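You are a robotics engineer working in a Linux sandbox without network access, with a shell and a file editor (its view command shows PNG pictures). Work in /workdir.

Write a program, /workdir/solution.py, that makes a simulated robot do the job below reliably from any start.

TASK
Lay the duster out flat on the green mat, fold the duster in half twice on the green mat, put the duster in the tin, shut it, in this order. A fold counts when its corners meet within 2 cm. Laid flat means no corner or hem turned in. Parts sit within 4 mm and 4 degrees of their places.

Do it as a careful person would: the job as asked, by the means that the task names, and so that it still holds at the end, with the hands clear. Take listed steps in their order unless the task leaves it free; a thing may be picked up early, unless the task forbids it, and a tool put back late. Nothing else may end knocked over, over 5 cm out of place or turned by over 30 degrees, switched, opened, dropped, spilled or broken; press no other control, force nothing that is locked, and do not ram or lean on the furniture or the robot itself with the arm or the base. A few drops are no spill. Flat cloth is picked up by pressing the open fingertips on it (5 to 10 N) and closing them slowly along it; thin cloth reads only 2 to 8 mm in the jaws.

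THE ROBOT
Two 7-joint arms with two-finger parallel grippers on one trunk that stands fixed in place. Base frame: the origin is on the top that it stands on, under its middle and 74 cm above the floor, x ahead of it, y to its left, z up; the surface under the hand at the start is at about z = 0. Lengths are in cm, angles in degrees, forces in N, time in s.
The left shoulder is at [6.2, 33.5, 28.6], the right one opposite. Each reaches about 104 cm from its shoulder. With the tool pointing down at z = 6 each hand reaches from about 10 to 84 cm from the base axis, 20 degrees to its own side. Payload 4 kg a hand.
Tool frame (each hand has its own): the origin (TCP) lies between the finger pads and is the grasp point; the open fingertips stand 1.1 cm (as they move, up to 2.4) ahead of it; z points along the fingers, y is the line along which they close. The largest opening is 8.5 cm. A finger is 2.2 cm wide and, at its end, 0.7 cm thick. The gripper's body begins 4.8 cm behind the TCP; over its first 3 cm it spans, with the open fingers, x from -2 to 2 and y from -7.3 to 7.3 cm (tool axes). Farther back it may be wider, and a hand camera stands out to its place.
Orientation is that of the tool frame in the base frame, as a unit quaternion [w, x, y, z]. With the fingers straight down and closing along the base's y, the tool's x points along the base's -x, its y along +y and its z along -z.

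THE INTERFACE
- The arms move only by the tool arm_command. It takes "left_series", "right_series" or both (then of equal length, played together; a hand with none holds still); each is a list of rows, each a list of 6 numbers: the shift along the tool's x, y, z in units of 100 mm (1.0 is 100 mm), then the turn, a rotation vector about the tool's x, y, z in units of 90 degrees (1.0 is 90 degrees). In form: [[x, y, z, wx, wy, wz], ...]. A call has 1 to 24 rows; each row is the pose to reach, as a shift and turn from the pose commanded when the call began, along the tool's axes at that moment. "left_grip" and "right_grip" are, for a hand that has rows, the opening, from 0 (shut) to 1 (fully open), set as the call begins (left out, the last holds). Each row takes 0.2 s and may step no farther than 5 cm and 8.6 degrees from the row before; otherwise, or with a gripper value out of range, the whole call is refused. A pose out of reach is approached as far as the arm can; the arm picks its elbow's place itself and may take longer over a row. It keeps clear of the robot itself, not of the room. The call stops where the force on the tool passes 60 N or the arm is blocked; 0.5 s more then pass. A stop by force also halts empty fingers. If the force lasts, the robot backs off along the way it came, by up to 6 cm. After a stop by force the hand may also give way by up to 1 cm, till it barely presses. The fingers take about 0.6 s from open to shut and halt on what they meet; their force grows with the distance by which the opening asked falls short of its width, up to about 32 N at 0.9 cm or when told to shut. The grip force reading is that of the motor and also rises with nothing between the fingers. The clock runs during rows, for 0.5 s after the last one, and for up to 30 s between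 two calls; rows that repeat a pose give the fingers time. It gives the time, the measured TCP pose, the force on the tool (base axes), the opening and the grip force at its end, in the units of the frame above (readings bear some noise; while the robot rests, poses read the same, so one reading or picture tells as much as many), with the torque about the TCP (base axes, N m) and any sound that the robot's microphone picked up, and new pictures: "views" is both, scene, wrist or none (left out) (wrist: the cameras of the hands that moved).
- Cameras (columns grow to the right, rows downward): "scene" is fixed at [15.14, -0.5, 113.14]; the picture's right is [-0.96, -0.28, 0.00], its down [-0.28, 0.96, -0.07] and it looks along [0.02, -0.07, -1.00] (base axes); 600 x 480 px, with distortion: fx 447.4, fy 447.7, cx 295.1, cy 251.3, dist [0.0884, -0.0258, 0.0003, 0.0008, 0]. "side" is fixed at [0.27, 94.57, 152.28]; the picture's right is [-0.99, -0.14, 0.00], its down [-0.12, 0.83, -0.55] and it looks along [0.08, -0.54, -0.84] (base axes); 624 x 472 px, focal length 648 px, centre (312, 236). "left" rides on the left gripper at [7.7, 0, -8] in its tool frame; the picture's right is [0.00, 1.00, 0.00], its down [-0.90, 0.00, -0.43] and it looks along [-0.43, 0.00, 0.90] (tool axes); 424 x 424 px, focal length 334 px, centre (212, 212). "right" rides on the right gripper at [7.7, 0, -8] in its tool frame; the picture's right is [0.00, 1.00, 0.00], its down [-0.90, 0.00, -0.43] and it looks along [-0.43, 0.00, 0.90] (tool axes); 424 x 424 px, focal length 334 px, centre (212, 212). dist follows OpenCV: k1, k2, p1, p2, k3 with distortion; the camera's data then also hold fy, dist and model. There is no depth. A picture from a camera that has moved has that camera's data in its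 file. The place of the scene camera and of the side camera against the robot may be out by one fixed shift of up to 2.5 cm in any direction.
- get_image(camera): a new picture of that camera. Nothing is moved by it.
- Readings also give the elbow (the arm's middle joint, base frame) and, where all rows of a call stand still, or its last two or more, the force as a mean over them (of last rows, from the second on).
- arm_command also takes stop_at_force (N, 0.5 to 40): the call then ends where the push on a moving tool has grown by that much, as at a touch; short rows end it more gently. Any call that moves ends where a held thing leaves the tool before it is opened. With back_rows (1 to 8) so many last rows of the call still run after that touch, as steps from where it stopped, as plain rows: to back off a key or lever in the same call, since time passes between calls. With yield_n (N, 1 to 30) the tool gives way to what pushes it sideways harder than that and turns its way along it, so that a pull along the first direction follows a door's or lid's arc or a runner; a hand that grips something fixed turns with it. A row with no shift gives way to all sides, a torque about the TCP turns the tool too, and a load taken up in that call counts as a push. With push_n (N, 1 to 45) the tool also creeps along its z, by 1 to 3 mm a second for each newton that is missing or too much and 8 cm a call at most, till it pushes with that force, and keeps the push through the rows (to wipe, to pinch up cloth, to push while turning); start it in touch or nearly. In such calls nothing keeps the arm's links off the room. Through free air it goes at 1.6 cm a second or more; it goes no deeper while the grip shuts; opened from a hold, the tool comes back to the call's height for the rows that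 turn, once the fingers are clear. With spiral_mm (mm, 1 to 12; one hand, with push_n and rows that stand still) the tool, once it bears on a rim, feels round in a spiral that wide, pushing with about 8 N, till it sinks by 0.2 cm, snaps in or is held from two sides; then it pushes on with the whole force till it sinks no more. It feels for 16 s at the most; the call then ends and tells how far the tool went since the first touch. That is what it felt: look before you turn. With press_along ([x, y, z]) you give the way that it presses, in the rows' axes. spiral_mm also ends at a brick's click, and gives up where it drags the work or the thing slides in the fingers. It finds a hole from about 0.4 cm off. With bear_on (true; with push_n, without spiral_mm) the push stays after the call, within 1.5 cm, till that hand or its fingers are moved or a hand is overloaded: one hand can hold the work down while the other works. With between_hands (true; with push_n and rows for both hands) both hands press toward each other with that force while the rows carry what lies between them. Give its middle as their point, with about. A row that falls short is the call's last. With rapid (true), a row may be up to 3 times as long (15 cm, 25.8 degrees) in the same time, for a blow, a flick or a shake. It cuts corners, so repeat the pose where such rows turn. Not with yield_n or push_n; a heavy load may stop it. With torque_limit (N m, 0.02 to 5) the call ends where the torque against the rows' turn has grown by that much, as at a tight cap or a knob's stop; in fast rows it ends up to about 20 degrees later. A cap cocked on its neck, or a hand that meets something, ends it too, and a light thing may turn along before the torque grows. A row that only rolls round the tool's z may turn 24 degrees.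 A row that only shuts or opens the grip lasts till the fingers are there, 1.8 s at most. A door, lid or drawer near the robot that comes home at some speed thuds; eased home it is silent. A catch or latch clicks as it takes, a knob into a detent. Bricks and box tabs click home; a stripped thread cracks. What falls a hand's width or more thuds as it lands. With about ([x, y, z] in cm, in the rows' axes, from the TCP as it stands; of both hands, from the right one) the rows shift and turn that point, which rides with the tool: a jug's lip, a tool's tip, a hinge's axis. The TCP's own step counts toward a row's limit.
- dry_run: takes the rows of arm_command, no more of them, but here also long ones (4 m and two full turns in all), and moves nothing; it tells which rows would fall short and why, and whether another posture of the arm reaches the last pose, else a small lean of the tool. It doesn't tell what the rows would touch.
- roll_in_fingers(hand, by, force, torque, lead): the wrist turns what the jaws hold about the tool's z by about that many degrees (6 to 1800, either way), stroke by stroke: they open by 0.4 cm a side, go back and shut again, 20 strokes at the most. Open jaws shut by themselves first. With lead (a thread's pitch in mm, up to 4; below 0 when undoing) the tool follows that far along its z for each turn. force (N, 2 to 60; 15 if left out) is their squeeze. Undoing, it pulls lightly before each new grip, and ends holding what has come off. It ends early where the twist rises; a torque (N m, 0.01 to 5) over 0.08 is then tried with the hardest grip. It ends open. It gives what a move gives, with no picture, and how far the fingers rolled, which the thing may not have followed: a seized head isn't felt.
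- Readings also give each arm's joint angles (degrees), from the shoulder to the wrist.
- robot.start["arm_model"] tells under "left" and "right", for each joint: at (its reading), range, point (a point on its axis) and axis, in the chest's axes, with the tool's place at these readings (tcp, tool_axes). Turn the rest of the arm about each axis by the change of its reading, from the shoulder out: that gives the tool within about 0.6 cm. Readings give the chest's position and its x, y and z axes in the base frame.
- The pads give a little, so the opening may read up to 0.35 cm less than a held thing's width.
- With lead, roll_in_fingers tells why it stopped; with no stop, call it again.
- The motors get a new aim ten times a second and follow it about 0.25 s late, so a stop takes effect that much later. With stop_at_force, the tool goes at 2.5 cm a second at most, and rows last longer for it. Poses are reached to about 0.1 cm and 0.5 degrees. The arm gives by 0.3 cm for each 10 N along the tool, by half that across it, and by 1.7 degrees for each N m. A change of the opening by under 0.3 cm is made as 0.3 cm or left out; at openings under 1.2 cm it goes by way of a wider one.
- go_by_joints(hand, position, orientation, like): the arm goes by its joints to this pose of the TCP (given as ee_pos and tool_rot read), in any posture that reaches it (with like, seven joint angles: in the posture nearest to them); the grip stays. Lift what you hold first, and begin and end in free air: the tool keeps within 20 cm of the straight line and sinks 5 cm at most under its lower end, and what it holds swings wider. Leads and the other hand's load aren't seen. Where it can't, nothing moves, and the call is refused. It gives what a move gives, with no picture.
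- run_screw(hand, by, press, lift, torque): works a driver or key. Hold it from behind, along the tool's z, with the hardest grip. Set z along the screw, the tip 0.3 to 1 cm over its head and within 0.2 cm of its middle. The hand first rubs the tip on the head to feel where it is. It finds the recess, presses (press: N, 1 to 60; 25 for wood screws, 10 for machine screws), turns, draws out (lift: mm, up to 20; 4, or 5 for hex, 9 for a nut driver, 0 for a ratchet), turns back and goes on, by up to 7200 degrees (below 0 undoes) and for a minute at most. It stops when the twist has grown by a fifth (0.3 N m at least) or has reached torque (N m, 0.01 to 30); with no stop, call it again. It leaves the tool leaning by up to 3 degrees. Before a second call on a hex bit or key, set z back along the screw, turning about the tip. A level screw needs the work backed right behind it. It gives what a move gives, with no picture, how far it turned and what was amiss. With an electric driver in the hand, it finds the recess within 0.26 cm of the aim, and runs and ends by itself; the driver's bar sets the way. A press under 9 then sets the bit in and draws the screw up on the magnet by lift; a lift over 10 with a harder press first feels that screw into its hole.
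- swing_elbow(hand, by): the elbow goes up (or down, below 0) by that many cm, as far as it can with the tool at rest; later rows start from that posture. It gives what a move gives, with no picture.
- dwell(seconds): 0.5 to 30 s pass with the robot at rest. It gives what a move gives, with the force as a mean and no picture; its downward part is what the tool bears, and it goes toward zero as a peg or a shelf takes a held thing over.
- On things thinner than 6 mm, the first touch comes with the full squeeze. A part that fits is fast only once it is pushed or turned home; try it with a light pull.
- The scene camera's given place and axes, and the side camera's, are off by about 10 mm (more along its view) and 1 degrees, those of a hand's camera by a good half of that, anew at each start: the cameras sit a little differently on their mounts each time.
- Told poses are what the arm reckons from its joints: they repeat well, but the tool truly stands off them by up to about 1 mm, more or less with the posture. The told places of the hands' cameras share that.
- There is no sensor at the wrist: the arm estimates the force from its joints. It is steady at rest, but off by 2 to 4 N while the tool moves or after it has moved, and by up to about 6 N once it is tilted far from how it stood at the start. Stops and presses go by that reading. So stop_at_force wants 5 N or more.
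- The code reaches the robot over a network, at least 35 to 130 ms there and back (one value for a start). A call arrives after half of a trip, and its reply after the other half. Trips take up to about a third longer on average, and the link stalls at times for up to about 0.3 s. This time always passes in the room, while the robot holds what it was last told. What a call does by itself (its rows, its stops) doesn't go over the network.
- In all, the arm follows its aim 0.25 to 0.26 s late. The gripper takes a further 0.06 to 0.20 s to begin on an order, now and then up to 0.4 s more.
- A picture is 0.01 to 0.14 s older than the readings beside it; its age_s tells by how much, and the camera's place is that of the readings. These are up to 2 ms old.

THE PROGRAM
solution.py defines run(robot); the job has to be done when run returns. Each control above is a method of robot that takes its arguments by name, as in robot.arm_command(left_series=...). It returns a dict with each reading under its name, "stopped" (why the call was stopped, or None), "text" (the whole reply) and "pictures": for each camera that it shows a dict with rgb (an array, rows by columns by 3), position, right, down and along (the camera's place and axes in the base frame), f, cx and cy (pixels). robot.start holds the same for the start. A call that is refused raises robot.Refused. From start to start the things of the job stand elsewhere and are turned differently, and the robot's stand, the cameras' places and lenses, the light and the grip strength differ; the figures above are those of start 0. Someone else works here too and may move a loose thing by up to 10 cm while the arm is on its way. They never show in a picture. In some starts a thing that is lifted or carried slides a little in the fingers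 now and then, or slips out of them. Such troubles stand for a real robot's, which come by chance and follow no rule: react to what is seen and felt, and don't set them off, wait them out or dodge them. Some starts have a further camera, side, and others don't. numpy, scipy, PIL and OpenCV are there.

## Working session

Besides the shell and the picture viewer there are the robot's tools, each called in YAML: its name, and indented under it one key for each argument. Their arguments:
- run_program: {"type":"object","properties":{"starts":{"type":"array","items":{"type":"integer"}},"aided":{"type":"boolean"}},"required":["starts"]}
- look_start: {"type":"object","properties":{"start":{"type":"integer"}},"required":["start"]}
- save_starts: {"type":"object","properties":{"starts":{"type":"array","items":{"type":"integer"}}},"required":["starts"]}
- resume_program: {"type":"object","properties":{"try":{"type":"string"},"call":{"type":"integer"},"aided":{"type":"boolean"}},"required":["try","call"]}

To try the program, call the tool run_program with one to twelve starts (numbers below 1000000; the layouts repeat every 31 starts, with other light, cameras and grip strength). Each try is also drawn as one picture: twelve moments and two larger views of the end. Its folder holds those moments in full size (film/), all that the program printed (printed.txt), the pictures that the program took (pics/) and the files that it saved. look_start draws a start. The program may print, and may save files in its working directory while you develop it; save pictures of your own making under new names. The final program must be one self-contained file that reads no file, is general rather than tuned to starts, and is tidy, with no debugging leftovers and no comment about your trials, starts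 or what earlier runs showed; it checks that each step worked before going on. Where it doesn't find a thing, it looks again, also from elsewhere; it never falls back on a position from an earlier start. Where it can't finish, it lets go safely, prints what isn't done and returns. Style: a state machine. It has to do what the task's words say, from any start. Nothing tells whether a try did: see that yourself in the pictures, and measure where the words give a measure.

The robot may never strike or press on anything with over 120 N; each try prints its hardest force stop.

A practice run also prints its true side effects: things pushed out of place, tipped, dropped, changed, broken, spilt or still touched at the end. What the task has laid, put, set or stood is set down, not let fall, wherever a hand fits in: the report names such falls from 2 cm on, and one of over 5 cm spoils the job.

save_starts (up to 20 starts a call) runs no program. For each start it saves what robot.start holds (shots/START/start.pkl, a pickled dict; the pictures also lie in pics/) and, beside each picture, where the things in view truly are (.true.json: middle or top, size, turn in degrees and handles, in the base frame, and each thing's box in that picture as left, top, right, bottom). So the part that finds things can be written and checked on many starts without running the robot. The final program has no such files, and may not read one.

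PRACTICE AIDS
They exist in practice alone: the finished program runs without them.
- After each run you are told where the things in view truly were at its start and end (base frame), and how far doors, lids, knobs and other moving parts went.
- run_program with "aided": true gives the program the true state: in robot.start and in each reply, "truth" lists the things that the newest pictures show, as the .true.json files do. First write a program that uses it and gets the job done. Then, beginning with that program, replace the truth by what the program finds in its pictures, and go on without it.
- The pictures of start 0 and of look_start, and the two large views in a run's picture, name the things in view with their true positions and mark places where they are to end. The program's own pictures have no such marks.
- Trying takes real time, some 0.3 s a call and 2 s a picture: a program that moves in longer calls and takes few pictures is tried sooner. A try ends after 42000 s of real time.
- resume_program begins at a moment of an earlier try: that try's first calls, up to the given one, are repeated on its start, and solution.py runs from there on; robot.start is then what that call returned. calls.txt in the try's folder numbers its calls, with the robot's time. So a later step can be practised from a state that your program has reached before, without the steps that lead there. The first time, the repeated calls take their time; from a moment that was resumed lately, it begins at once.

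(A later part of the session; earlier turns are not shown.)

```bash
cd /workdir; cat dev/tin.py dev/eyes.py; cat dev/spy.py dev/x3.py dev/s16.py; cat dev/fake.py | head -100; cat ff.sh; cat sub.py
```

```text
# ---------------------------------------------------------------- the tin

# Distance before the end, height and lean of the hand while it draws the hanging packet in over the tin's rim.
STOW_PATH = ((19, 19, 0), (18.5, 15, 0), (13, 13.5, 0), (8, 10, 0), (3, 5.8, -6), (0, 3, -14), (0, 1.6, -16))
KNOB_GRIP = 1.7
SEATED = 4.3


def free_place(tin, home, lid, zones):
    """The place nearest to home where the tin is out of some zones, and how much better it is than its own."""
    def overlap(box, other):
        return max(1 - min(other.outside(box.rim()).min(), box.outside(other.corners()).min()), 0)

    def cost(box):
        between = Rect((box.centre + tin.centre) / 2, (box.yaw + tin.yaw) / 2, TIN_SIDE)
        return (dist(box.centre, home.centre) + abs(box.yaw - yaw) / 6
                + 12 * sum(overlap(box, zone) for zone in zones)
                + 200 * (sum(overlap(box, solid) for solid in (lid, *ROOM[:2])) + overlap(between, lid)))

    yaw = nearest(home.yaw, tin.yaw, 90)
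    shifts = product(range(-6, 25, 2), range(-26, 9, 2), (0, nearest(zones[0].yaw - yaw, 0, 90)))
    best = min((Rect(home.centre + [x, y], yaw + turn, TIN_SIDE, TIN_HEIGHT) for x, y, turn in shifts), key=cost)
    return best, cost(tin) - cost(best)


def move_tin(arms, scene, goal):
    """Takes the tin by a wall and sets it down at goal."""
    hand, tin = "right", scene.tin
    turn, reach = goal.yaw - tin.yaw, (TIN_SIDE - TIN_WALL) / 2
    out = tin.yaw + np.repeat([0, 90, 180, 270], 2)
    poses = unwound(hand, [pose(tin.centre + reach * unit(a), 2.2, a + side) for a, side in zip(out, [90, -90] * 4)])
    ends = np.array([turned(p, goal.centre + reach * unit(a + turn), turn) for a, p in zip(out, poses)])
    room = np.minimum(room_for(hand, poses, ROOM), room_for(hand, ends, ROOM))
    best = (np.minimum(room, 5) - abs(poses[:, 3] - arms.where(hand)[3]) / 200).argmax()
    p, end = poses[best], ends[best]
    arms.travel(hand, p + 5 * UP, grip={hand: 3.6})
    if arms.move({hand: p}, step=1.0, stop_at_force=8):
        arms.hold([hand], 2, grip={hand: 0})
    if arms.holds(hand):
        arms.move({hand: [p + 1.2 * UP, end + 1.2 * UP]}, step=1.5, turn=5)
        arms.touch(hand, arms.where(hand) - 1.6 * UP, 6)
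        tin.centre, tin.yaw = goal.centre + (arms.where(hand) - end)[:2], goal.yaw
    arms.hold([hand], 2, grip={hand: 3.0})
    arms.move({hand: arms.where(hand) + 9 * UP})


def take_packet(hands, outline, packet):
    """Pinches the folded duster at the middle of its second fold; gives how much of it that takes up."""
    hands.scene.park("left")
    hands.take_layers("right", packet.centre, packet.yaw + 180, AT_PACKET, outline)
    return AT_PACKET.depth + AT_PACKET.opening / 2


def stow_packet(hands, outline, packet):
    """Lifts the folded duster by its second fold and draws it into the tin."""
    def route(way):
        end = tin.centre + last * unit(way)
        return [pose(end - before * unit(way), z, way + grip, lean, way) for before, z, lean in STOW_PATH]

    scene, arms, tin, hand = hands.scene, hands.arms, hands.scene.tin, "right"
    last = min(FOLDED / 2 + 0.7 - take_packet(hands, outline, packet), 4.2)
    p = arms.where(hand)
    grip = nearest(90, p[3] - packet.yaw, 180)
    hands.carry({hand: [pose(p[:2] - back * unit(packet.yaw), z, p[3]) + [0, 0, 0, 0, *(share * p[4:])]
                        for back, z, share in ((1, 5, 0.7), (3, 11, 0.3), (3, 19, 0))]})
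    scene.mind(scene.lid)
    scene.duster = tin.centre
    way = min(nearest(tin.yaw + np.arange(0, 360, 90), packet.yaw),
              key=lambda way: ((way - packet.yaw) / 120)**2 + max(3 - room_for(hand, route(way), arms.boxes).min(), 0))
    for _ in range(3):
        way, aim = nearest(tin.yaw, way, 90), tin.centre
        hands.carry({hand: pose(aim - 4 * unit(way), 19, way + grip)})
        if scene.follow(tin, [hands.eyes.snap(hand)]) > 0.2 and dist(tin.centre, aim) < 2:
            break
    way = nearest(tin.yaw, way, 90)
    hands.carry({hand: route(way)[:2]})
    hands.carry({hand: route(way)[2:]}, step=1.2, stop_at_force=12)
    arms.move({hand: [arms.where(hand) + pose(1.2 * unit(way), 0.3, 0)] * 3}, grip={hand: arms.width(hand) + 2.4})
    hands.lift(hand)
    scene.mind(tin, scene.lid)


def lies_in_tin(sight, tin):
    """Whether the duster is seen inside the tin, with nothing of it on or over the rim."""
    chart = Chart([sight], "yellow", tin.centre, 16, 0.15, z=TIN_HEIGHT, blue_hides=False)
    depth = tin.outside(chart.xy[chart.mask])
    inside, over = ((depth < -TIN_WALL).sum() * chart.cell**2, (depth > -TIN_WALL / 2).sum() * chart.cell**2)
    return inside > 80 and over < 0.6


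def take_knob(arms, scene, knob, above, yaws, goal, turn=0.0):
    """Comes down on the lid's knob from a height and grips it, with the hand that has most room up to goal."""
    yaws, leans = np.array(list(product(yaws, range(-20, 21, 5)))).T
    heights = KNOB_GRIP + 1.1 * np.sin(np.radians(abs(leans)))
    plans = []
    for hand in HANDS:
        poses = unwound(hand, [pose(knob, z, yaw, lean, yaw) for z, yaw, lean in zip(heights, yaws, leans)])
        ends = np.array([turned(p, goal, turn) for p in poses]) + SEATED * UP
        room = np.min([room_for(hand, q, ROOM) for q in (poses, (poses + ends) / 2, ends)], axis=0)
        cost = (2 * np.maximum(2 - room, 0)**2 + (leans / 10)**2 + 3 * (hand == "left")
                + abs(poses[:, 3] - arms.where(hand)[3]) / 200)
        plans.append((cost.min(), hand, poses[cost.argmin()]))
    _, hand, p = min(plans, key=lambda plan: plan[0])
    scene.park(OTHER[hand])
    arms.travel(hand, p + above * UP, grip={hand: 5.6})
    if arms.touch(hand, p, 7):
        arms.move({hand: arms.where(hand) + 0.4 * UP})
    arms.hold([hand], 2, grip={hand: 0})
    if arms.width(hand) < 2:
        leave_knob(arms, hand)
        raise Trouble("the lid's knob does not come into the fingers")
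    return hand


def leave_knob(arms, hand):
    arms.hold([hand], 2, grip={hand: 5.6})
    arms.move({hand: arms.where(hand) + 8 * UP})


def set_lid_down(arms, hand, place, turn=0.0):
    """Takes the lid, if it is still held, to a free place and sets it down there."""
    lifted = arms.where(hand) * (1 - UP) + max(arms.where(hand)[2] + 1.5, KNOB_GRIP + SEATED + 3) * UP
    over = turned(lifted, place, turn)
    if arms.holds(hand) and arms.move({hand: [lifted, over]}, step=2.5, turn=5):
        arms.touch(hand, over * (1 - UP) + (KNOB_GRIP - 1.2) * UP, 9)


def put_lid_on(arms, scene):
    """Takes the lid by its knob and presses it onto the tin; True if it went home, else it is taken back."""
    tin, lid = scene.tin, scene.lid
    turn = nearest(tin.yaw - lid.yaw, 0, 90)
    hand = take_knob(arms, scene, lid.centre, 4, range(0, 360, 15), tin.centre, turn)
    start = arms.where(hand)
    seat = turned(start, tin.centre, turn) + SEATED * UP
    carried = arms.move({hand: [start + (SEATED + 1.8) * UP, seat + 1.8 * UP]}, step=2.5, turn=5)
    zero = np.clip(arms.force(hand)[2], -4, 4)
    home = carried and arms.touch(hand, seat - 0.9 * UP, 6) and abs(arms.where(hand)[2] - seat[2]) < 0.25
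    if home:
        arms.press(hand, [arms.where(hand)] * 3, zero + 10)
    else:
        set_lid_down(arms, hand, lid.centre, -turn)
    leave_knob(arms, hand)
    return home


def take_lid_off(arms, scene, knob):
    """Takes a lid that lies askew on the tin, or leans on it, back to where it lay before."""
    tin = scene.tin
    slope = heading([tin.outside(knob + step) - tin.outside(knob - step) for step in np.eye(2)])
    hand = take_knob(arms, scene, knob, 9, slope + np.add.outer([0, 180], [-15, 0, 15]).ravel(), scene.lid.centre)
    set_lid_down(arms, hand, scene.lid.centre)
    leave_knob(arms, hand)


# ---------------------------------------------------------------- looking

class Eyes:
    """Takes pictures, from wherever a thing can be seen best."""

    def __init__(self, robot, arms):
        self.robot, self.arms = robot, arms
        self.gains = {name: white_gains(p["rgb"]) for name, p in robot.start["pictures"].items()}
        self.fixes = {name: np.zeros(6) for name in self.gains}

    def hiding(self, but=None):
        """Balls round the robot's parts, except for one hand."""
        parts = [FIXED_BALLS]
        for hand in HANDS:
            centres, radii = self.arms.balls(hand)
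            first = len(HAND_BALLS) if hand == but else 0
            parts.append((centres[0, first:], radii[first:]))
        return np.vstack([c for c, _ in parts]), np.hstack([r for _, r in parts])

    def snap(self, camera, close=False):
        if camera in HANDS:
            self.arms.hold([camera], 1, views="wrist")
            picture, opening = self.arms.reading["pictures"][camera], self.arms.width(camera)
        else:
            picture, opening = self.robot.get_image(camera=camera)["pictures"][camera], None
        return Sight(picture, self.gains[camera], self.fixes[camera], ((), ()) if close else self.hiding(camera), opening)

    def viewpoint(self, hand, xy, height, reach, yaw=None):
        """The pose from which a hand's camera best sees a round place on the table."""
        poses = np.array([pose((0, 0), 0, y, lean, y) for y in range(0, 360, 15) for lean in (-32, -20, -8, 4, 16)])
        tcp, rot = frames(poses)
        eye, aim = tcp + rot @ CAMERA_PLACE, rot @ CAMERA_AIM
        wanted = np.r_[xy[:2], 0] + aim * height / aim[:, 2:]
        poses[:, :3] = wanted - eye
        poses = unwound(hand, poses)
        ring = np.array([np.r_[xy[:2] + reach * unit(a), 0] for a in range(0, 360, 30)])
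        other = self.arms.balls(OTHER[hand])
        centres, radii = np.vstack([FIXED_BALLS[0], other[0][0]]), np.r_[FIXED_BALLS[1], other[1]]
        hidden = [np.mean([(rod_distance(centres, e, p) < radii).any() for p in ring]) for e in wanted]
        here = self.arms.where(hand)
        turn = abs(poses[:, 3] - here[3]) / 150 if yaw is None else abs(nearest(poses[:, 3], yaw) - yaw) / 30
        cost = (2 * np.maximum(SAFE_GAP + 1 - room_for(hand, poses, self.arms.boxes, other), 0) + turn
                + 3 * np.array(hidden) + np.degrees(np.arccos(-aim[:, 2])) / 20
                + np.maximum(abs(posture(hand, poses)[0][:, 6]) - 130, 0) / 10)
        return poses[cost.argmin()]

    def look(self, hand, xy, height, reach=10.0, yaw=None):
        self.arms.travel(hand, self.viewpoint(hand, xy, height, reach, yaw), grip={hand: FULL_OPENING})
        return self.snap(hand)


import pickle as _pk, time as _tm
class Spy:
    def __init__(s,r):
        s._r=r; s.start=r.start; s.Refused=r.Refused; s.n=0; s.t0=_tm.time(); s.f=open('log.txt','w'); s.truth={}; s._keep(r.start)
    def note(s,*a): s.f.write(' '.join(map(str,a))+'\n'); s.f.flush()
    def _keep(s,r):
        for t in r.get('truth',[]) or []: s.truth[t['name']]=t if 'centre' in t else s.truth.get(t['name'],t)
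        if r.get('pictures'):
            d=dict(r); d['pictures']={c:dict(p,rgb=cv2.imencode('.png',p['rgb'])[1]) for c,p in r['pictures'].items()}
            _pk.dump(d,open(f'r{s.n:03d}.pkl','wb'))
            for t in r.get('truth',[]) or []:
                if t['name'][:3]=='tin' and 'centre' in t: s.note('    B',t['name'],t['centre'],t['yaw'],t['tilt'])
                if t['name']=='duster': s.note('    T',t['own_corners'],'top',t['top_z'],'open',t['lies_open'],{k:v for k,v in t.items() if k not in('name','own_corners','top_z','lies_open','corners','box','centre')} or '')
    def __getattr__(s,name):
        def f(**k):
            s.n+=1
            try: r=getattr(s._r,name)(**k)
            except s.Refused as e: s.note(s.n,name,'REFUSED',e); raise
            o={a:b for a,b in k.items() if not a.endswith('series') and a not in('press_along','orientation','like') and b!='none'}
            s.note(s.n,name[:4],f"t={r.get('time')} real={_tm.time()-s.t0:.0f}",o,(r.get('stopped') or '')[:110], r['text'][:300] if name=='dry_run' else [l for l in r['text'].split('\n') if 'reach' in l or not l.startswith(('time','left','right','chest')) and 'stopped' not in l] or '')
            for h in HANDS:
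                if (h+'_series' in k or k.get('hand')==h) and h+'_ee_pos' in r:
                    s.note('   ',h[0],r[h+'_ee_pos'],'F',r[h+'_wrist_force'],*(('M',r[h+'_wrist_torque']) if 'push_n' in k else ()),'w',r[h+'_grip_width'],r[h+'_finger_force'],'q',[round(x) for x in r[h+'_joint angles']],'e',[round(x) for x in r[h+'_elbow']])
            s._keep(r)
            return r
        return f

import os, sys, traceback, builtins
ROBOT=None; VIEWS=not os.environ.get('V')
def startno(): return int(os.getcwd().split('start')[-1])
def note(*a): ROBOT.note(*a)
def print(*a): builtins.print(*a); note('PRINT',*a)
def fmt(v):
    if isinstance(v,Rect): return f'R({v.centre.round(2).tolist()} {v.yaw:.1f} {v.size.round(1).tolist()} t{v.top:.1f})'
    if isinstance(v,Tip): return f'Tip({v.place.round(1).tolist()} {v.inward:.0f} q{v.quality:.2f})'
    if isinstance(v,Outline): return f'Outline(a{v.area/784:.3f} open{v.open.mean() if len(v.open) else 0:.2f} {fmt(v.tips)})'
    if isinstance(v,Pair): return f'Pair(c{v.cost:.1f} along{v.along:.0f} {fmt(v.tips)} {fmt(v.poses)})'
    if isinstance(v,np.ndarray): return str(v.round(1).tolist())
    if isinstance(v,(list,tuple)): return '['+' '.join(fmt(x) for x in v)+']'
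    if isinstance(v,dict): return '{'+' '.join(f'{k}:{fmt(x)}' for k,x in v.items())+'}'
    if isinstance(v,(float,np.floating)): return f'{v:.2f}'
    if isinstance(v,(str,int,bool,np.bool_,type(None))): return str(v)
    return '.'
def watch(owner,name,before=False):
    f=globals()[name] if owner is None else getattr(owner,name)
    def g(*a,**k):
        if before: note('>>',name,fmt([x for x in a if not isinstance(x,Outline)]))
        r=f(*a,**k)
        if not before: note('==',name,fmt([x for x in a if not isinstance(x,Outline)]),'->',fmt(r))
        return r
    if owner is None: globals()[name]=g
    else: setattr(owner,name,staticmethod(g) if isinstance(owner.__dict__[name],staticmethod) else g)
_play=Arms.play
def play(self,rows,*a,**k):
    m=self.margin(rows)
    if len(m)>6 or m.min()<1: self.robot.note('  margin',m.min().round(1),'at',m.argmin(),'of',len(m),{h:np.round(r[-1]).tolist() for h,r in rows.items()})
    if m.min()<0.5 and os.environ.get('V'):
        for i in range(len(m)):
            if m[i]<0.5: builtins.print(self.robot.n+1,i,m[i].round(1),[(h[0],rows[h][i].round().astype(int).tolist(),float(clearance(h,rows[h][i],self.boxes).round(1)[0]),int(joint_margin(h,rows[h][i])[0])) for h in rows])
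    if (len(rows)==2 or LIMIT.get('look') and self.holds(next(iter(rows)))) and not a and 'views' not in k and 'push_n' not in k and VIEWS: k['views']='both'
    return _play(self,rows,*a,**k)
Arms.play=play
def dump(job,state):
    sc=job.scene
    _pk.dump(dict(state=state,gains=job.eyes.gains,fixes=job.eyes.fixes,shut=job.arms.shut,duster=sc.duster,
        rects={k:getattr(sc,k) and vars(getattr(sc,k)) for k in('mat','tin','lid')},
        home=job.tin_home and vars(job.tin_home),job={k:v for k,v in vars(job).items() if isinstance(v,(int,bool))}),open(f'state{job.robot.n:03d}.pk','wb'))
def load(job,path):
    d=_pk.load(open(path,'rb')); sc=job.scene
    job.eyes.gains,job.eyes.fixes,job.arms.shut,sc.duster=d['gains'],d['fixes'],d['shut'],d['duster']
    for k,v in d['rects'].items(): setattr(sc,k,v and Rect(**v))
    vars(job).update(d['job']); job.tin_home=d['home'] and Rect(**d['home']); sc.mind(sc.tin,sc.lid); dump(job,d['state']); return d['state']
class Enough(BaseException): pass
LIMIT=dict(t=900,real=4500)
def staged(name):
    f=getattr(Job,name)
    def g(self):
        if self.arms.reading['time']-self.robot.start['time']>LIMIT['t'] or _tm.time()-self.robot.t0>LIMIT['real']: raise Enough
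        note('STATE',name,'after call',self.robot.n,'t',self.arms.reading['time']); dump(self,name)
        if os.environ.get('V'): builtins.print('STATE',name,self.robot.n,self.arms.reading['time'])
        return f(self)
    setattr(Job,name,g)
for _n in LEFT_TO_DO: staged(_n)
for _o,_n in ((Outline,'misfit'),(Outline,'flaws'),(Outline,'differs'),(Scene,'follow'),(Scene,'find_duster'),(Spreader,'plan_lay'),(Hands,'hover'),(Arms,'pinch'),
              (None,'free_place'),(None,'lies_in_tin'),(None,'put_lid_on'),(Scene,'find_knob'),(None,'knob_in'),(None,'resting_place')): watch(_o,_n)
for _o,_n in ((Spreader,'drag'),(Spreader,'lay'),(Spreader,'tug'),(Spreader,'smooth'),(Spreader,'place'),(Spreader,'trail'),(Pair,'take'),(Pair,'stretch'),(Pair,'release'),(Hands,'take'),(Hands,'scoop'),(None,'move_tin'),(None,'take_lid_off'),(Job,'let_go')): watch(_o,_n,True)
def begin(robot):
    global ROBOT
    ROBOT=Spy(robot); return Job(ROBOT)
def guarded(f,*a):
    try: f(*a)
    except Enough: print('ENOUGH')
    except Exception: print(traceback.format_exc())
def run(robot): guarded(begin(robot).run)

STARTS=[434+k for k in (3,4,5,8,9,11,13,17,18,24,25,28)]
def idx(): return STARTS.index(startno()) if startno() in STARTS else startno()%12
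LIMIT.update(t=930,real=5600)
watch(None,'straighten_strip',True); watch(Spreader,'rub_out',True); watch(Job,'start_over',True)
_stow=Job.stow
def _put_back(self):
    global AT_PACKET
    if self.restarts and getattr(self,'stowed',0): raise Enough
    o,push=((7.5,15.),(7.5,22.),(5.7,22.))[idx()%3]; AT_PACKET=AT_PACKET._replace(opening=o,depth=o/2-1.15,push=push); note('>> S%d'%(idx()%3))
    return 'stow'
Job.put_back=_put_back
def _stow2(self):
    LIMIT['look']=1
    try: return _stow(self)
    finally: LIMIT['look']=0
Job.stow=_stow2
def _shut(self):
    self.stowed=1; return self.start_over('unfold')
Job.shut=_shut
_unf=Job.unfold
def _unfold(self):
    sc=self.scene
    if sc.tin.outside(sc.duster)>0: return _unf(self)
    note('STATE unfold after call',self.robot.n,'t',self.arms.reading['time'])
    sight=self.eyes.look('right',sc.tin.centre,37,12); outline=Outline([sight],sc.tin.centre,11,IN_TIN,blue_hides=False)
    c=np.array(self.robot.truth['duster']['own_corners'])[:,:2].mean(0)
    a=nearest(sc.tin.yaw+45,heading(c-outline.centre),90); tip=outline.farthest(a); tip.place=tip.place+.6*unit(tip.inward); sc.mind(sc.lid)
    self.hands.wary=False; self.spreader.drag(outline,0,tip)
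    return 'spread'
Job.unfold=_unfold
if os.environ.get('V')=='2':
    def run(robot):
        job=begin(robot); job.find_things(); job.make_room(); job.scene.duster=np.array([24,22.])
        job.robot._r.poly=Rect((24.7,22),0,14.2).corners(); job.put_back(); job.stow(); print(job.check_tin()); print(job.shut()); job.unfold()
# kinematic stand-in for the robot with a crude renderer, to check plans offline:  fake.py LAYOUT
import numpy as np,pickle,copy,sys,cv2,json,time
from scipy.spatial.transform import Rotation as Rot
class Fake:
    class Refused(Exception): pass
    def __init__(s,n,S,flat=None):
        s.S=S; start=pickle.load(open(f'/workdir/shots/{n}/start.pkl','rb')); T={t['name']:t for t in json.load(open(f'/workdir/shots/{n}/pics/000_scene.true.json'))['things']}
        s.pics=start['pictures']; s.r={k:v for k,v in start.items() if k not in('pictures','arm_model')}; s.r.update(stopped=None,text=''); s.t=0
        s.tin=S.Rect(T['tin']['centre'],T['tin']['yaw'],18.6,5); s.lid=S.Rect(T['tin lid']['centre'],T['tin lid']['yaw'],18.8,1.5)
        c=np.array(T['duster']['own_corners'])[:,:2]; d=c[3]-c[2]; d/=np.linalg.norm(d); n_=np.array([d[1],-d[0]]); m=(c[2]+c[3])/2
        s.poly=np.array([c[2],c[2]+6*(d+n_),m+7*n_,c[3]+6*(n_-d),c[3],c[3]-6*(n_+d),m-8*n_,c[2]+6*(d-n_)]); s.own=[6,7,0,4]
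        if flat: s.poly=S.Rect(flat[:2],flat[2],flat[3:5]).corners(); s.own=[0,1,2,3]
        s.rng=np.random.default_rng(n); s.held={}; s.start=s.reply(['scene','left','right'])
    def picture(s,c):
        S=s.S; p=dict(s.pics[c])
        if c in S.HANDS:
            P,R=s.tcp(c); p.update(position=(P+R@[7.7,0,-8]).tolist(),right=R[:,1].tolist(),down=(R@[-.9026,0,-.4305]).tolist(),along=(R@[-.4305,0,.9026]).tolist())
        p.pop('dist',None); H,W=p['rgb'].shape[:2]; v,u=np.indices((H,W)); A=np.array([p['right'],p['down'],p['along']])
        ray=np.dstack([(u-p['cx'])/p['f'],(v-p['cy'])/p.get('fy',p['f']),np.ones((H,W))])@A; o=np.array(p['position'])
        g=lambda z:o[:2]+ray[...,:2]*((z-o[2])/np.minimum(ray[...,2:],-1e-3))
        im=np.full((H,W,3),150,np.uint8); im[S.Rect((15,17),0,(36.6,37.6)).outside(g(.2))<0]=(40,100,65)
        for z in(0,2.5,5): im[s.tin.outside(g(z))<0]=(30,50,105)
        G=np.zeros((1400,1400),np.uint8); cv2.fillPoly(G,[np.int32((s.poly+60)*10)],1); q=np.clip((g(.3)+60)*10+.5,0,1399).astype(int); im[(G[q[...,1],q[...,0]]>0)&((s.tin.outside(g(5))<-.5)|(s.tin.outside(s.poly.mean(0))>0))]=(170,130,20)
        for z in(s.lid.top-1.5,s.lid.top): im[s.lid.outside(g(z))<0]=(30,50,105)
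        im[np.linalg.norm(g(s.lid.top+1.2)-s.lid.centre,axis=-1)<1.4]=160
        p['rgb']=im; return p
    def tcp(s,h): w,x,y,z=s.r[h+'_tool_rot']; return np.array(s.r[h+'_ee_pos']),Rot.from_quat([x,y,z,w]).as_matrix()
    def where(s,h): a=s.S.Arms.__new__(s.S.Arms); a.reading=s.r; return a.where(h)
    def reply(s,cams):
        s.r['time']=round(s.t,1)
        return dict(copy.deepcopy(s.r),pictures={c:s.picture(c) for c in cams},truth=[dict(name='duster',centre=s.poly.mean(0).tolist(),own_corners=np.c_[s.poly[s.own],[.3]*4].round(1).tolist(),top_z=1,lies_open=.5),dict(name='tin',top=0)]+[dict(name=k,centre=b.centre.round(2).tolist(),yaw=b.yaw,tilt=0) for k,b in(('tin',s.tin),('tin lid',s.lid))] if cams else [])
    def _set(s,h,p,R):
        S=s.S; x,y,z,w=Rot.from_matrix(R).as_quat(); s.r[h+'_ee_pos']=p.round(2).tolist(); s.r[h+'_tool_rot']=[w,x,y,z]
        q,e,_=S.posture(h,s.where(h)); s.r[h+'_joint angles']=(q[0]*S.MIRROR[h]).tolist(); s.r[h+'_elbow']=e[0].tolist()
    def arm_command(s,**k):
        S=s.S; s.top=0; s.r['stopped']=None; hs=[h for h in S.HANDS if h+'_series' in k]; old={h:s.where(h) for h in hs}
        for h in hs:
            rows=np.array(k[h+'_series']); p,R=s.tcp(h); z=np.vstack([np.zeros(6),rows]); m=3 if k.get('rapid') else 1
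            Q=Rot.from_rotvec(z[:,3:]*90,degrees=True); w=old[h]
            if len(rows)>24 or np.linalg.norm(np.diff(z[:,:3],axis=0),axis=1).max()>.5*m or np.degrees((Q[:-1].inv()*Q[1:]).magnitude()).max()>8.6*m: raise s.Refused('step')
            if h+'_grip' in k:
                s.r[h+'_grip_width']=k[h+'_grip']*8.5
                if k[h+'_grip']>.05: s.held.pop(h,None)
                elif h not in s.held:
                    if w[2]<1.9 and cv2.pointPolygonTest(np.float32(s.poly),tuple(map(float,w[:2])),True)>-.5: s.held[h]='poly'
                    elif np.linalg.norm(w[:2]-s.lid.centre)<1.5: s.held[h]='lid'
                    elif abs(s.tin.outside(w[:2]))<1.5: s.held[h]='tin'
                if h in s.held: s.r[h+'_grip_width']=dict(poly=1.2 if cv2.contourArea(np.float32(s.poly))<450 and len(s.poly)==4 else .22,tin=.4,lid=2.5)[s.held[h]]
            for r in rows: s._set(h,p+R@r[:3]*10,R@Rot.from_rotvec(r[3:]*90,degrees=True).as_matrix()); s.top=max(s.top,s.where(h)[2])
            floor={'tin':2.2,'lid':1.7+4.3*(S.dist(s.where(h)[:2],s.tin.centre)<3)}.get(s.held.get(h),.3)
            if 'stop_at_force' in k and s.where(h)[2]<floor: p,R=s.tcp(h); s._set(h,p+[0,0,floor-s.where(h)[2]],R); s.r['stopped']='force'
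            if 'push_n' in k and h+'_grip' not in k and h not in s.held and S.dist(old[h][:2],s.where(h)[:2])>.5:
                w=s.where(h); t=np.radians(np.clip(w[3]-old[h][3],-2,9)); s.poly=(s.poly-old[h][:2])@np.array([[np.cos(t),np.sin(t)],[-np.sin(t),np.cos(t)]])+w[:2]
        cloth=[h for h in s.held if s.held[h]=='poly']
        if len(cloth)==2 and len(hs)==2:
            a,b=s.where('left'),s.where('right'); m=(a+b)[:2]/2; d=(a-b)[:2]/S.dist(a[:2],b[:2]); n=np.array([d[1],-d[0]]); mv=m-(old['left']+old['right'])[:2]/2
            if abs(mv@n)>2: s.dirn=n*np.sign(mv@n)
            if max(a[2],b[2])>1.9 and abs(mv@n)>0: s.high=max(s.top,getattr(s,'high',0))
            wide=S.dist(a[:2],b[:2])>17; rnd=lambda k:s.rng.normal(size=2)*k
            if min(a[2],b[2])<3.8 and getattr(s,'high',0)>8:
                if s.high>28: r=S.Rect(m-9.4*s.dirn+rnd(1),S.heading(d)+rnd(3)[0],27.7)
                elif wide: r=S.Rect(m-5.2*s.dirn+rnd(.5),S.heading(d)+rnd(1.5)[0],(28,14.2))
                elif s.high>18: r=S.Rect(s.tin.centre,s.tin.yaw,14.2)
                else: r=S.Rect(m-5.2*s.dirn+rnd(.5),S.heading(d)+rnd(2)[0],14.2)
                s.poly=r.corners(); s.own=[0,1,2,3]; s.high=0
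        else:
            for h in hs:
                if h in s.held:
                    w=s.where(h); t=np.radians(w[3]-old[h][3]); R=np.array([[np.cos(t),np.sin(t)],[-np.sin(t),np.cos(t)]])
                    if s.held[h]=='poly':
                        area=cv2.contourArea(np.float32(s.poly))
                        if len(s.poly)==4 and area<250:
                            if s.tin.outside(w[:2])<0 and w[2]<4: s.poly=S.Rect(s.tin.centre,s.tin.yaw,14.2).corners()
                        elif len(s.poly)==4 and area<450:
                            if s.top>8 and 1.8<w[2]<4: s.poly=S.Rect(w[:2]+[0,2.2],0,14.2).corners()
                        elif len(cloth)==1 and S.dist(w[:2],old[h][:2])>12:
                            u=S.unit(-95+s.rng.normal()*8); v=np.array([-u[1],u[0]]); c=w[:2]
                            u=S.unit(-108+s.rng.normal()*5); v=np.array([-u[1],u[0]]); s.poly=np.array([c-2*u,c+8*u-4*v,c+22*u-9*v,c+36*u,c+20*u+16*v,c+14*u+10*v,c+9*u+5*v]); s.own=[0,2,3,4]
                    else:
                        b=getattr(s,s.held[h]); b.centre=(b.centre-old[h][:2])@R+w[:2]; b.yaw+=np.degrees(t)
                        if s.held[h]=='lid': b.top+=w[2]-old[h][2]
        s.t+=len(rows)*.2+.6; v=k.get('views','none')
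        return s.reply((hs if v in('wrist','both') else [])+(['scene'] if v in('scene','both') else []))
    def go_by_joints(s,hand,position,orientation,like):
        w,x,y,z=orientation; s.r[hand+'_joint angles']=like; s._set(hand,np.array(position),Rot.from_quat([x,y,z,w]).as_matrix()); return s.reply([])
    def dwell(s,seconds): s.t+=seconds; return s.reply([])
    def get_image(s,camera): r=s.reply([camera]); return dict(time=None,pictures=r['pictures'],text='',truth=r['truth'])
if __name__=='__main__':
    import os; sys.path.insert(0,'/workdir'); import solution as S
    n=int(sys.argv[1]); d=f'/workdir/runs/fake_start{n}'; os.system(f'rm -rf {d}; mkdir -p {d}'); os.chdir(d)
    f=Fake(n%31,S,[float(v) for v in sys.argv[2:]]); t=time.process_time(); S.run(f); print('sim',round(f.t),'cpu',round(time.process_time()-t))
for n in "$@"; do (V=1 timeout 550 python3 dev/fake.py $n 2>&1 | grep -v '^[0-9]' | sed 's/^STATE //' | cut -c1-150 | uniq | tail -22 | tr '\n' ';' > /tmp/f$n.txt) & done; wait; for n in "$@"; do echo "[$n] $(cat /tmp/f$n.txt)"; done
def sub(f,a,b):
    f='/workdir/dev/'+f+'.py'; s=open(f).read(); assert s.count(a)==1,(f,a,s.count(a)); open(f,'w').write(s.replace(a,b))
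def cut(f,a,b,new):
    f='/workdir/dev/'+f+'.py'; s=open(f).read(); assert s.count(a)==1,(f,a,s.count(a)); i=s.index(a); j=s.index(b,i+1) if b else len(s); open(f,'w').write(s[:i]+new+s[j:])
```

```bash
cd /workdir; cat lg.py t55.py; python3 t55.py 2>&1 | tail -40 | cut -c1-220; for r in 443 445 447 451 452 459 437; do echo == $r; grep -E '^(STATE|PRINT)' runs/051_start$r/log.txt | awk '{ if ($1=="STATE") printf "%s@%s(%d) ", $2,$5,$7; else printf "[%s] ", substr($0,7,70) }' | cut -c1-900; echo; done
```

```text
# compact log: lg.py run from to
import sys,re
L=open(f'/workdir/runs/{sys.argv[1]}/log.txt').read().split('\n');a,b=int(sys.argv[2]),int(sys.argv[3]);n=0;out=''
for l in L:
    m=re.match(r'(\d+) \w+ t=(\S+) real=\d+ (\{.*?\})(.*)',l)
    if m:
        n=int(m[1])
        if a<=n<=b:
            o=re.sub(r"'views': '\w+',? ?|'position.*\]|[{}']",'',m[3]);o=re.sub(r'(\.\d\d)\d+',r'\1',o).replace('stop_at_force','saf').replace('_grip','')
            rest=re.sub(r"stopped in .*?force on the tool ch[^\[]*",'STOP ',m[4]); rest=re.sub(r"'hardest press.*",'',rest)
            out+=f"\n{n} t{m[2]} {o} "+rest.strip()[:200]
    elif a<=n<=b:
        if re.match(r'    [lr] ',l): out+=' |'+re.sub(r',| q .*','',l.strip()) if len(sys.argv)<5 else ' |'+l.strip().replace(',','')
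        elif l.startswith('  margin'): out+=' M'+l.split()[1]
        elif l.startswith('    T'): out+=' '+l.strip().replace(',','') if 'T' in __import__('os').environ else ''
        elif l.startswith('    B'): out+=' '+l.strip().replace(',','')
        else: out+='\n  # '+l[:260]
print(out)
# stretches in which a wrist is flipped
import sys,glob,re,ast
for R in sys.argv[1:]:
  for d in sorted(glob.glob(f'runs/{R}_start*')):
    st=None;n=0;fl={'l':None,'r':None};out=[];last=''
    for l in open(d+'/log.txt'):
        if l.startswith('STATE'): st=l.split()[1]
        if l.startswith('>> '): last=l.split()[1]
        m=re.match(r'(\d+) (\w+) t=',l)
        if m: n=int(m[1]); kind=m[2]
        m=re.match(r'    ([lr]) .* q (\[.*?\])',l)
        if m:
            q=ast.literal_eval(m[2]); h=m[1]
            if q[5]<0 and fl[h] is None: fl[h]=f'{h}:{n}({st},{last})'
            if q[5]>0 and fl[h]: out.append(f'{fl[h]}-{n}({st},{kind})'); fl[h]=None
    print(d[5:8],d[14:],*out,*[v+'-END' for v in fl.values() if v])
== 443
find_things@0(0) make_room@21(55) make_room@30(72) spread@32(75) spread@63(131) spread@98(206) spread@118(242) spread@127(260) [spread: there is no room for the arms] spread@151(306) [spread: there is no room for the arms] spread@154(313) [spread: there is no room for the arms] spread@157(321) [spread: there is no room for the arms] spread@160(329) [spread: there is no room for the arms] spread@163(336) [spread: there is no room for the arms] spread@166(344) [spread: there is no room for the arms] spread@169(351) [spread: there is no room for the arms] spread@172(359) [spread: there is no room for the arms] spread@175(367) [spread: there is no room for the arms] spread@178(375) [spread: there is no room for the arms] spread@181(383) [spread: there is no room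 for the arms] spread@184(390) [spread: there is no room for the arms] spread@187(397) [spread: there is no room for the arms] sprea

== 445
find_things@0(0) make_room@21(57) make_room@30(74) spread@32(77) spread@52(118) spread@87(188) spread@100(221) fold_once@102(225) fold_twice@129(276) check_folds@174(367) stow@176(370) check_tin@200(414) [check_tin: the right hand does not get through] check_tin@203(417) [check_tin: the right hand does not get through] check_tin@205(419) [check_tin: the right hand does not get through] check_tin@207(420) [check_tin: the right hand does not get through] check_tin@209(422) [check_tin: the right hand does not get through] check_tin@211(424) [check_tin: the right hand does not get through] check_tin@213(425) [check_tin: the right hand does not get through] check_tin@215(427) [check_tin: the right hand does not get through] check_tin@217(429) [check_tin: the right hand does not get through] check_tin@219(430) [check_tin: the right hand does not get through] check_tin@221(432) [check_tin: the 

== 447
find_things@0(0) make_room@21(58) make_room@30(75) spread@34(80) spread@53(122) spread@88(201) spread@99(230) fold_once@101(234) fold_twice@128(287) check_folds@173(379) stow@175(382) [stow: the hands were stopped on their way] stow@200(419) [stow: the duster is not where it was] stow@213(453) check_tin@245(516) unfold@247(519) spread@265(564) spread@301(639) spread@338(716) spread@371(776) spread@381(797) spread@401(828) spread@419(858) spread@437(887) spread@446(904) spread@457(929) [ENOUGH] 

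== 451
find_things@0(0) make_room@21(56) make_room@29(73) make_room@40(95) spread@42(100) spread@62(139) spread@97(216) spread@108(245) fold_once@110(248) fold_twice@137(298) check_folds@182(388) stow@184(392) [stow: the hands were stopped on their way] stow@209(429) [stow: the right hand does not get through] stow@213(432) [stow: the right hand does not get through] stow@217(435) [stow: the right hand does not get through] stow@221(439) [stow: the right hand does not get through] stow@225(443) [stow: the right hand does not get through] stow@228(446) [stow: the right hand does not get through] stow@231(449) [stow: the right hand does not get through] stow@234(451) [stow: the right hand does not get through] stow@237(454) [stow: the right hand does not get through] stow@240(456) [stow: the right hand does not get through] stow@243(459) [stow: the right hand does not get through] stow@246(461) [

== 452
find_things@0(0) make_room@21(56) make_room@30(74) spread@32(77) spread@52(122) spread@89(200) spread@100(230) fold_once@104(238) fold_twice@131(290) check_folds@176(382) stow@178(385) [stow: the hands were stopped on their way] stow@200(416) make_room@209(450) spread@211(452) spread@233(505) spread@270(583) spread@305(656) spread@341(730) spread@377(802) spread@413(872) spread@426(902) [ENOUGH] 

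== 459
find_things@0(0) make_room@21(57) make_room@29(74) make_room@40(94) spread@42(96) spread@61(138) spread@96(208) spread@109(243) fold_once@114(255) fold_twice@141(304) check_folds@186(397) stow@188(400) [stow: the hands were stopped on their way] stow@213(437) [stow: the right hand does not get through] stow@217(441) [stow: the right hand does not get through] stow@220(444) [stow: the right hand does not get through] stow@223(446) [stow: the right hand does not get through] stow@226(449) [stow: the right hand does not get through] stow@229(451) [stow: the right hand does not get through] stow@232(454) [stow: the right hand does not get through] stow@235(456) [stow: the right hand does not get through] stow@238(459) [stow: the right hand does not get through] stow@241(461) [stow: the right hand does not get through] stow@244(464) [stow: the right hand does not get through] stow@247(466) [s

== 437
find_things@0(0) make_room@21(57) make_room@30(75) spread@32(78) spread@51(120) spread@86(199) spread@105(237) spread@114(256) fold_once@118(265) fold_twice@145(318) check_folds@190(408) unfold@192(411) spread@210(447) spread@243(517) spread@278(585) spread@299(623) spread@308(641) spread@326(674) spread@335(690) fold_once@337(696) fold_twice@364(747) check_folds@411(838) unfold@413(841) spread@430(875) [ENOUGH] 
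```

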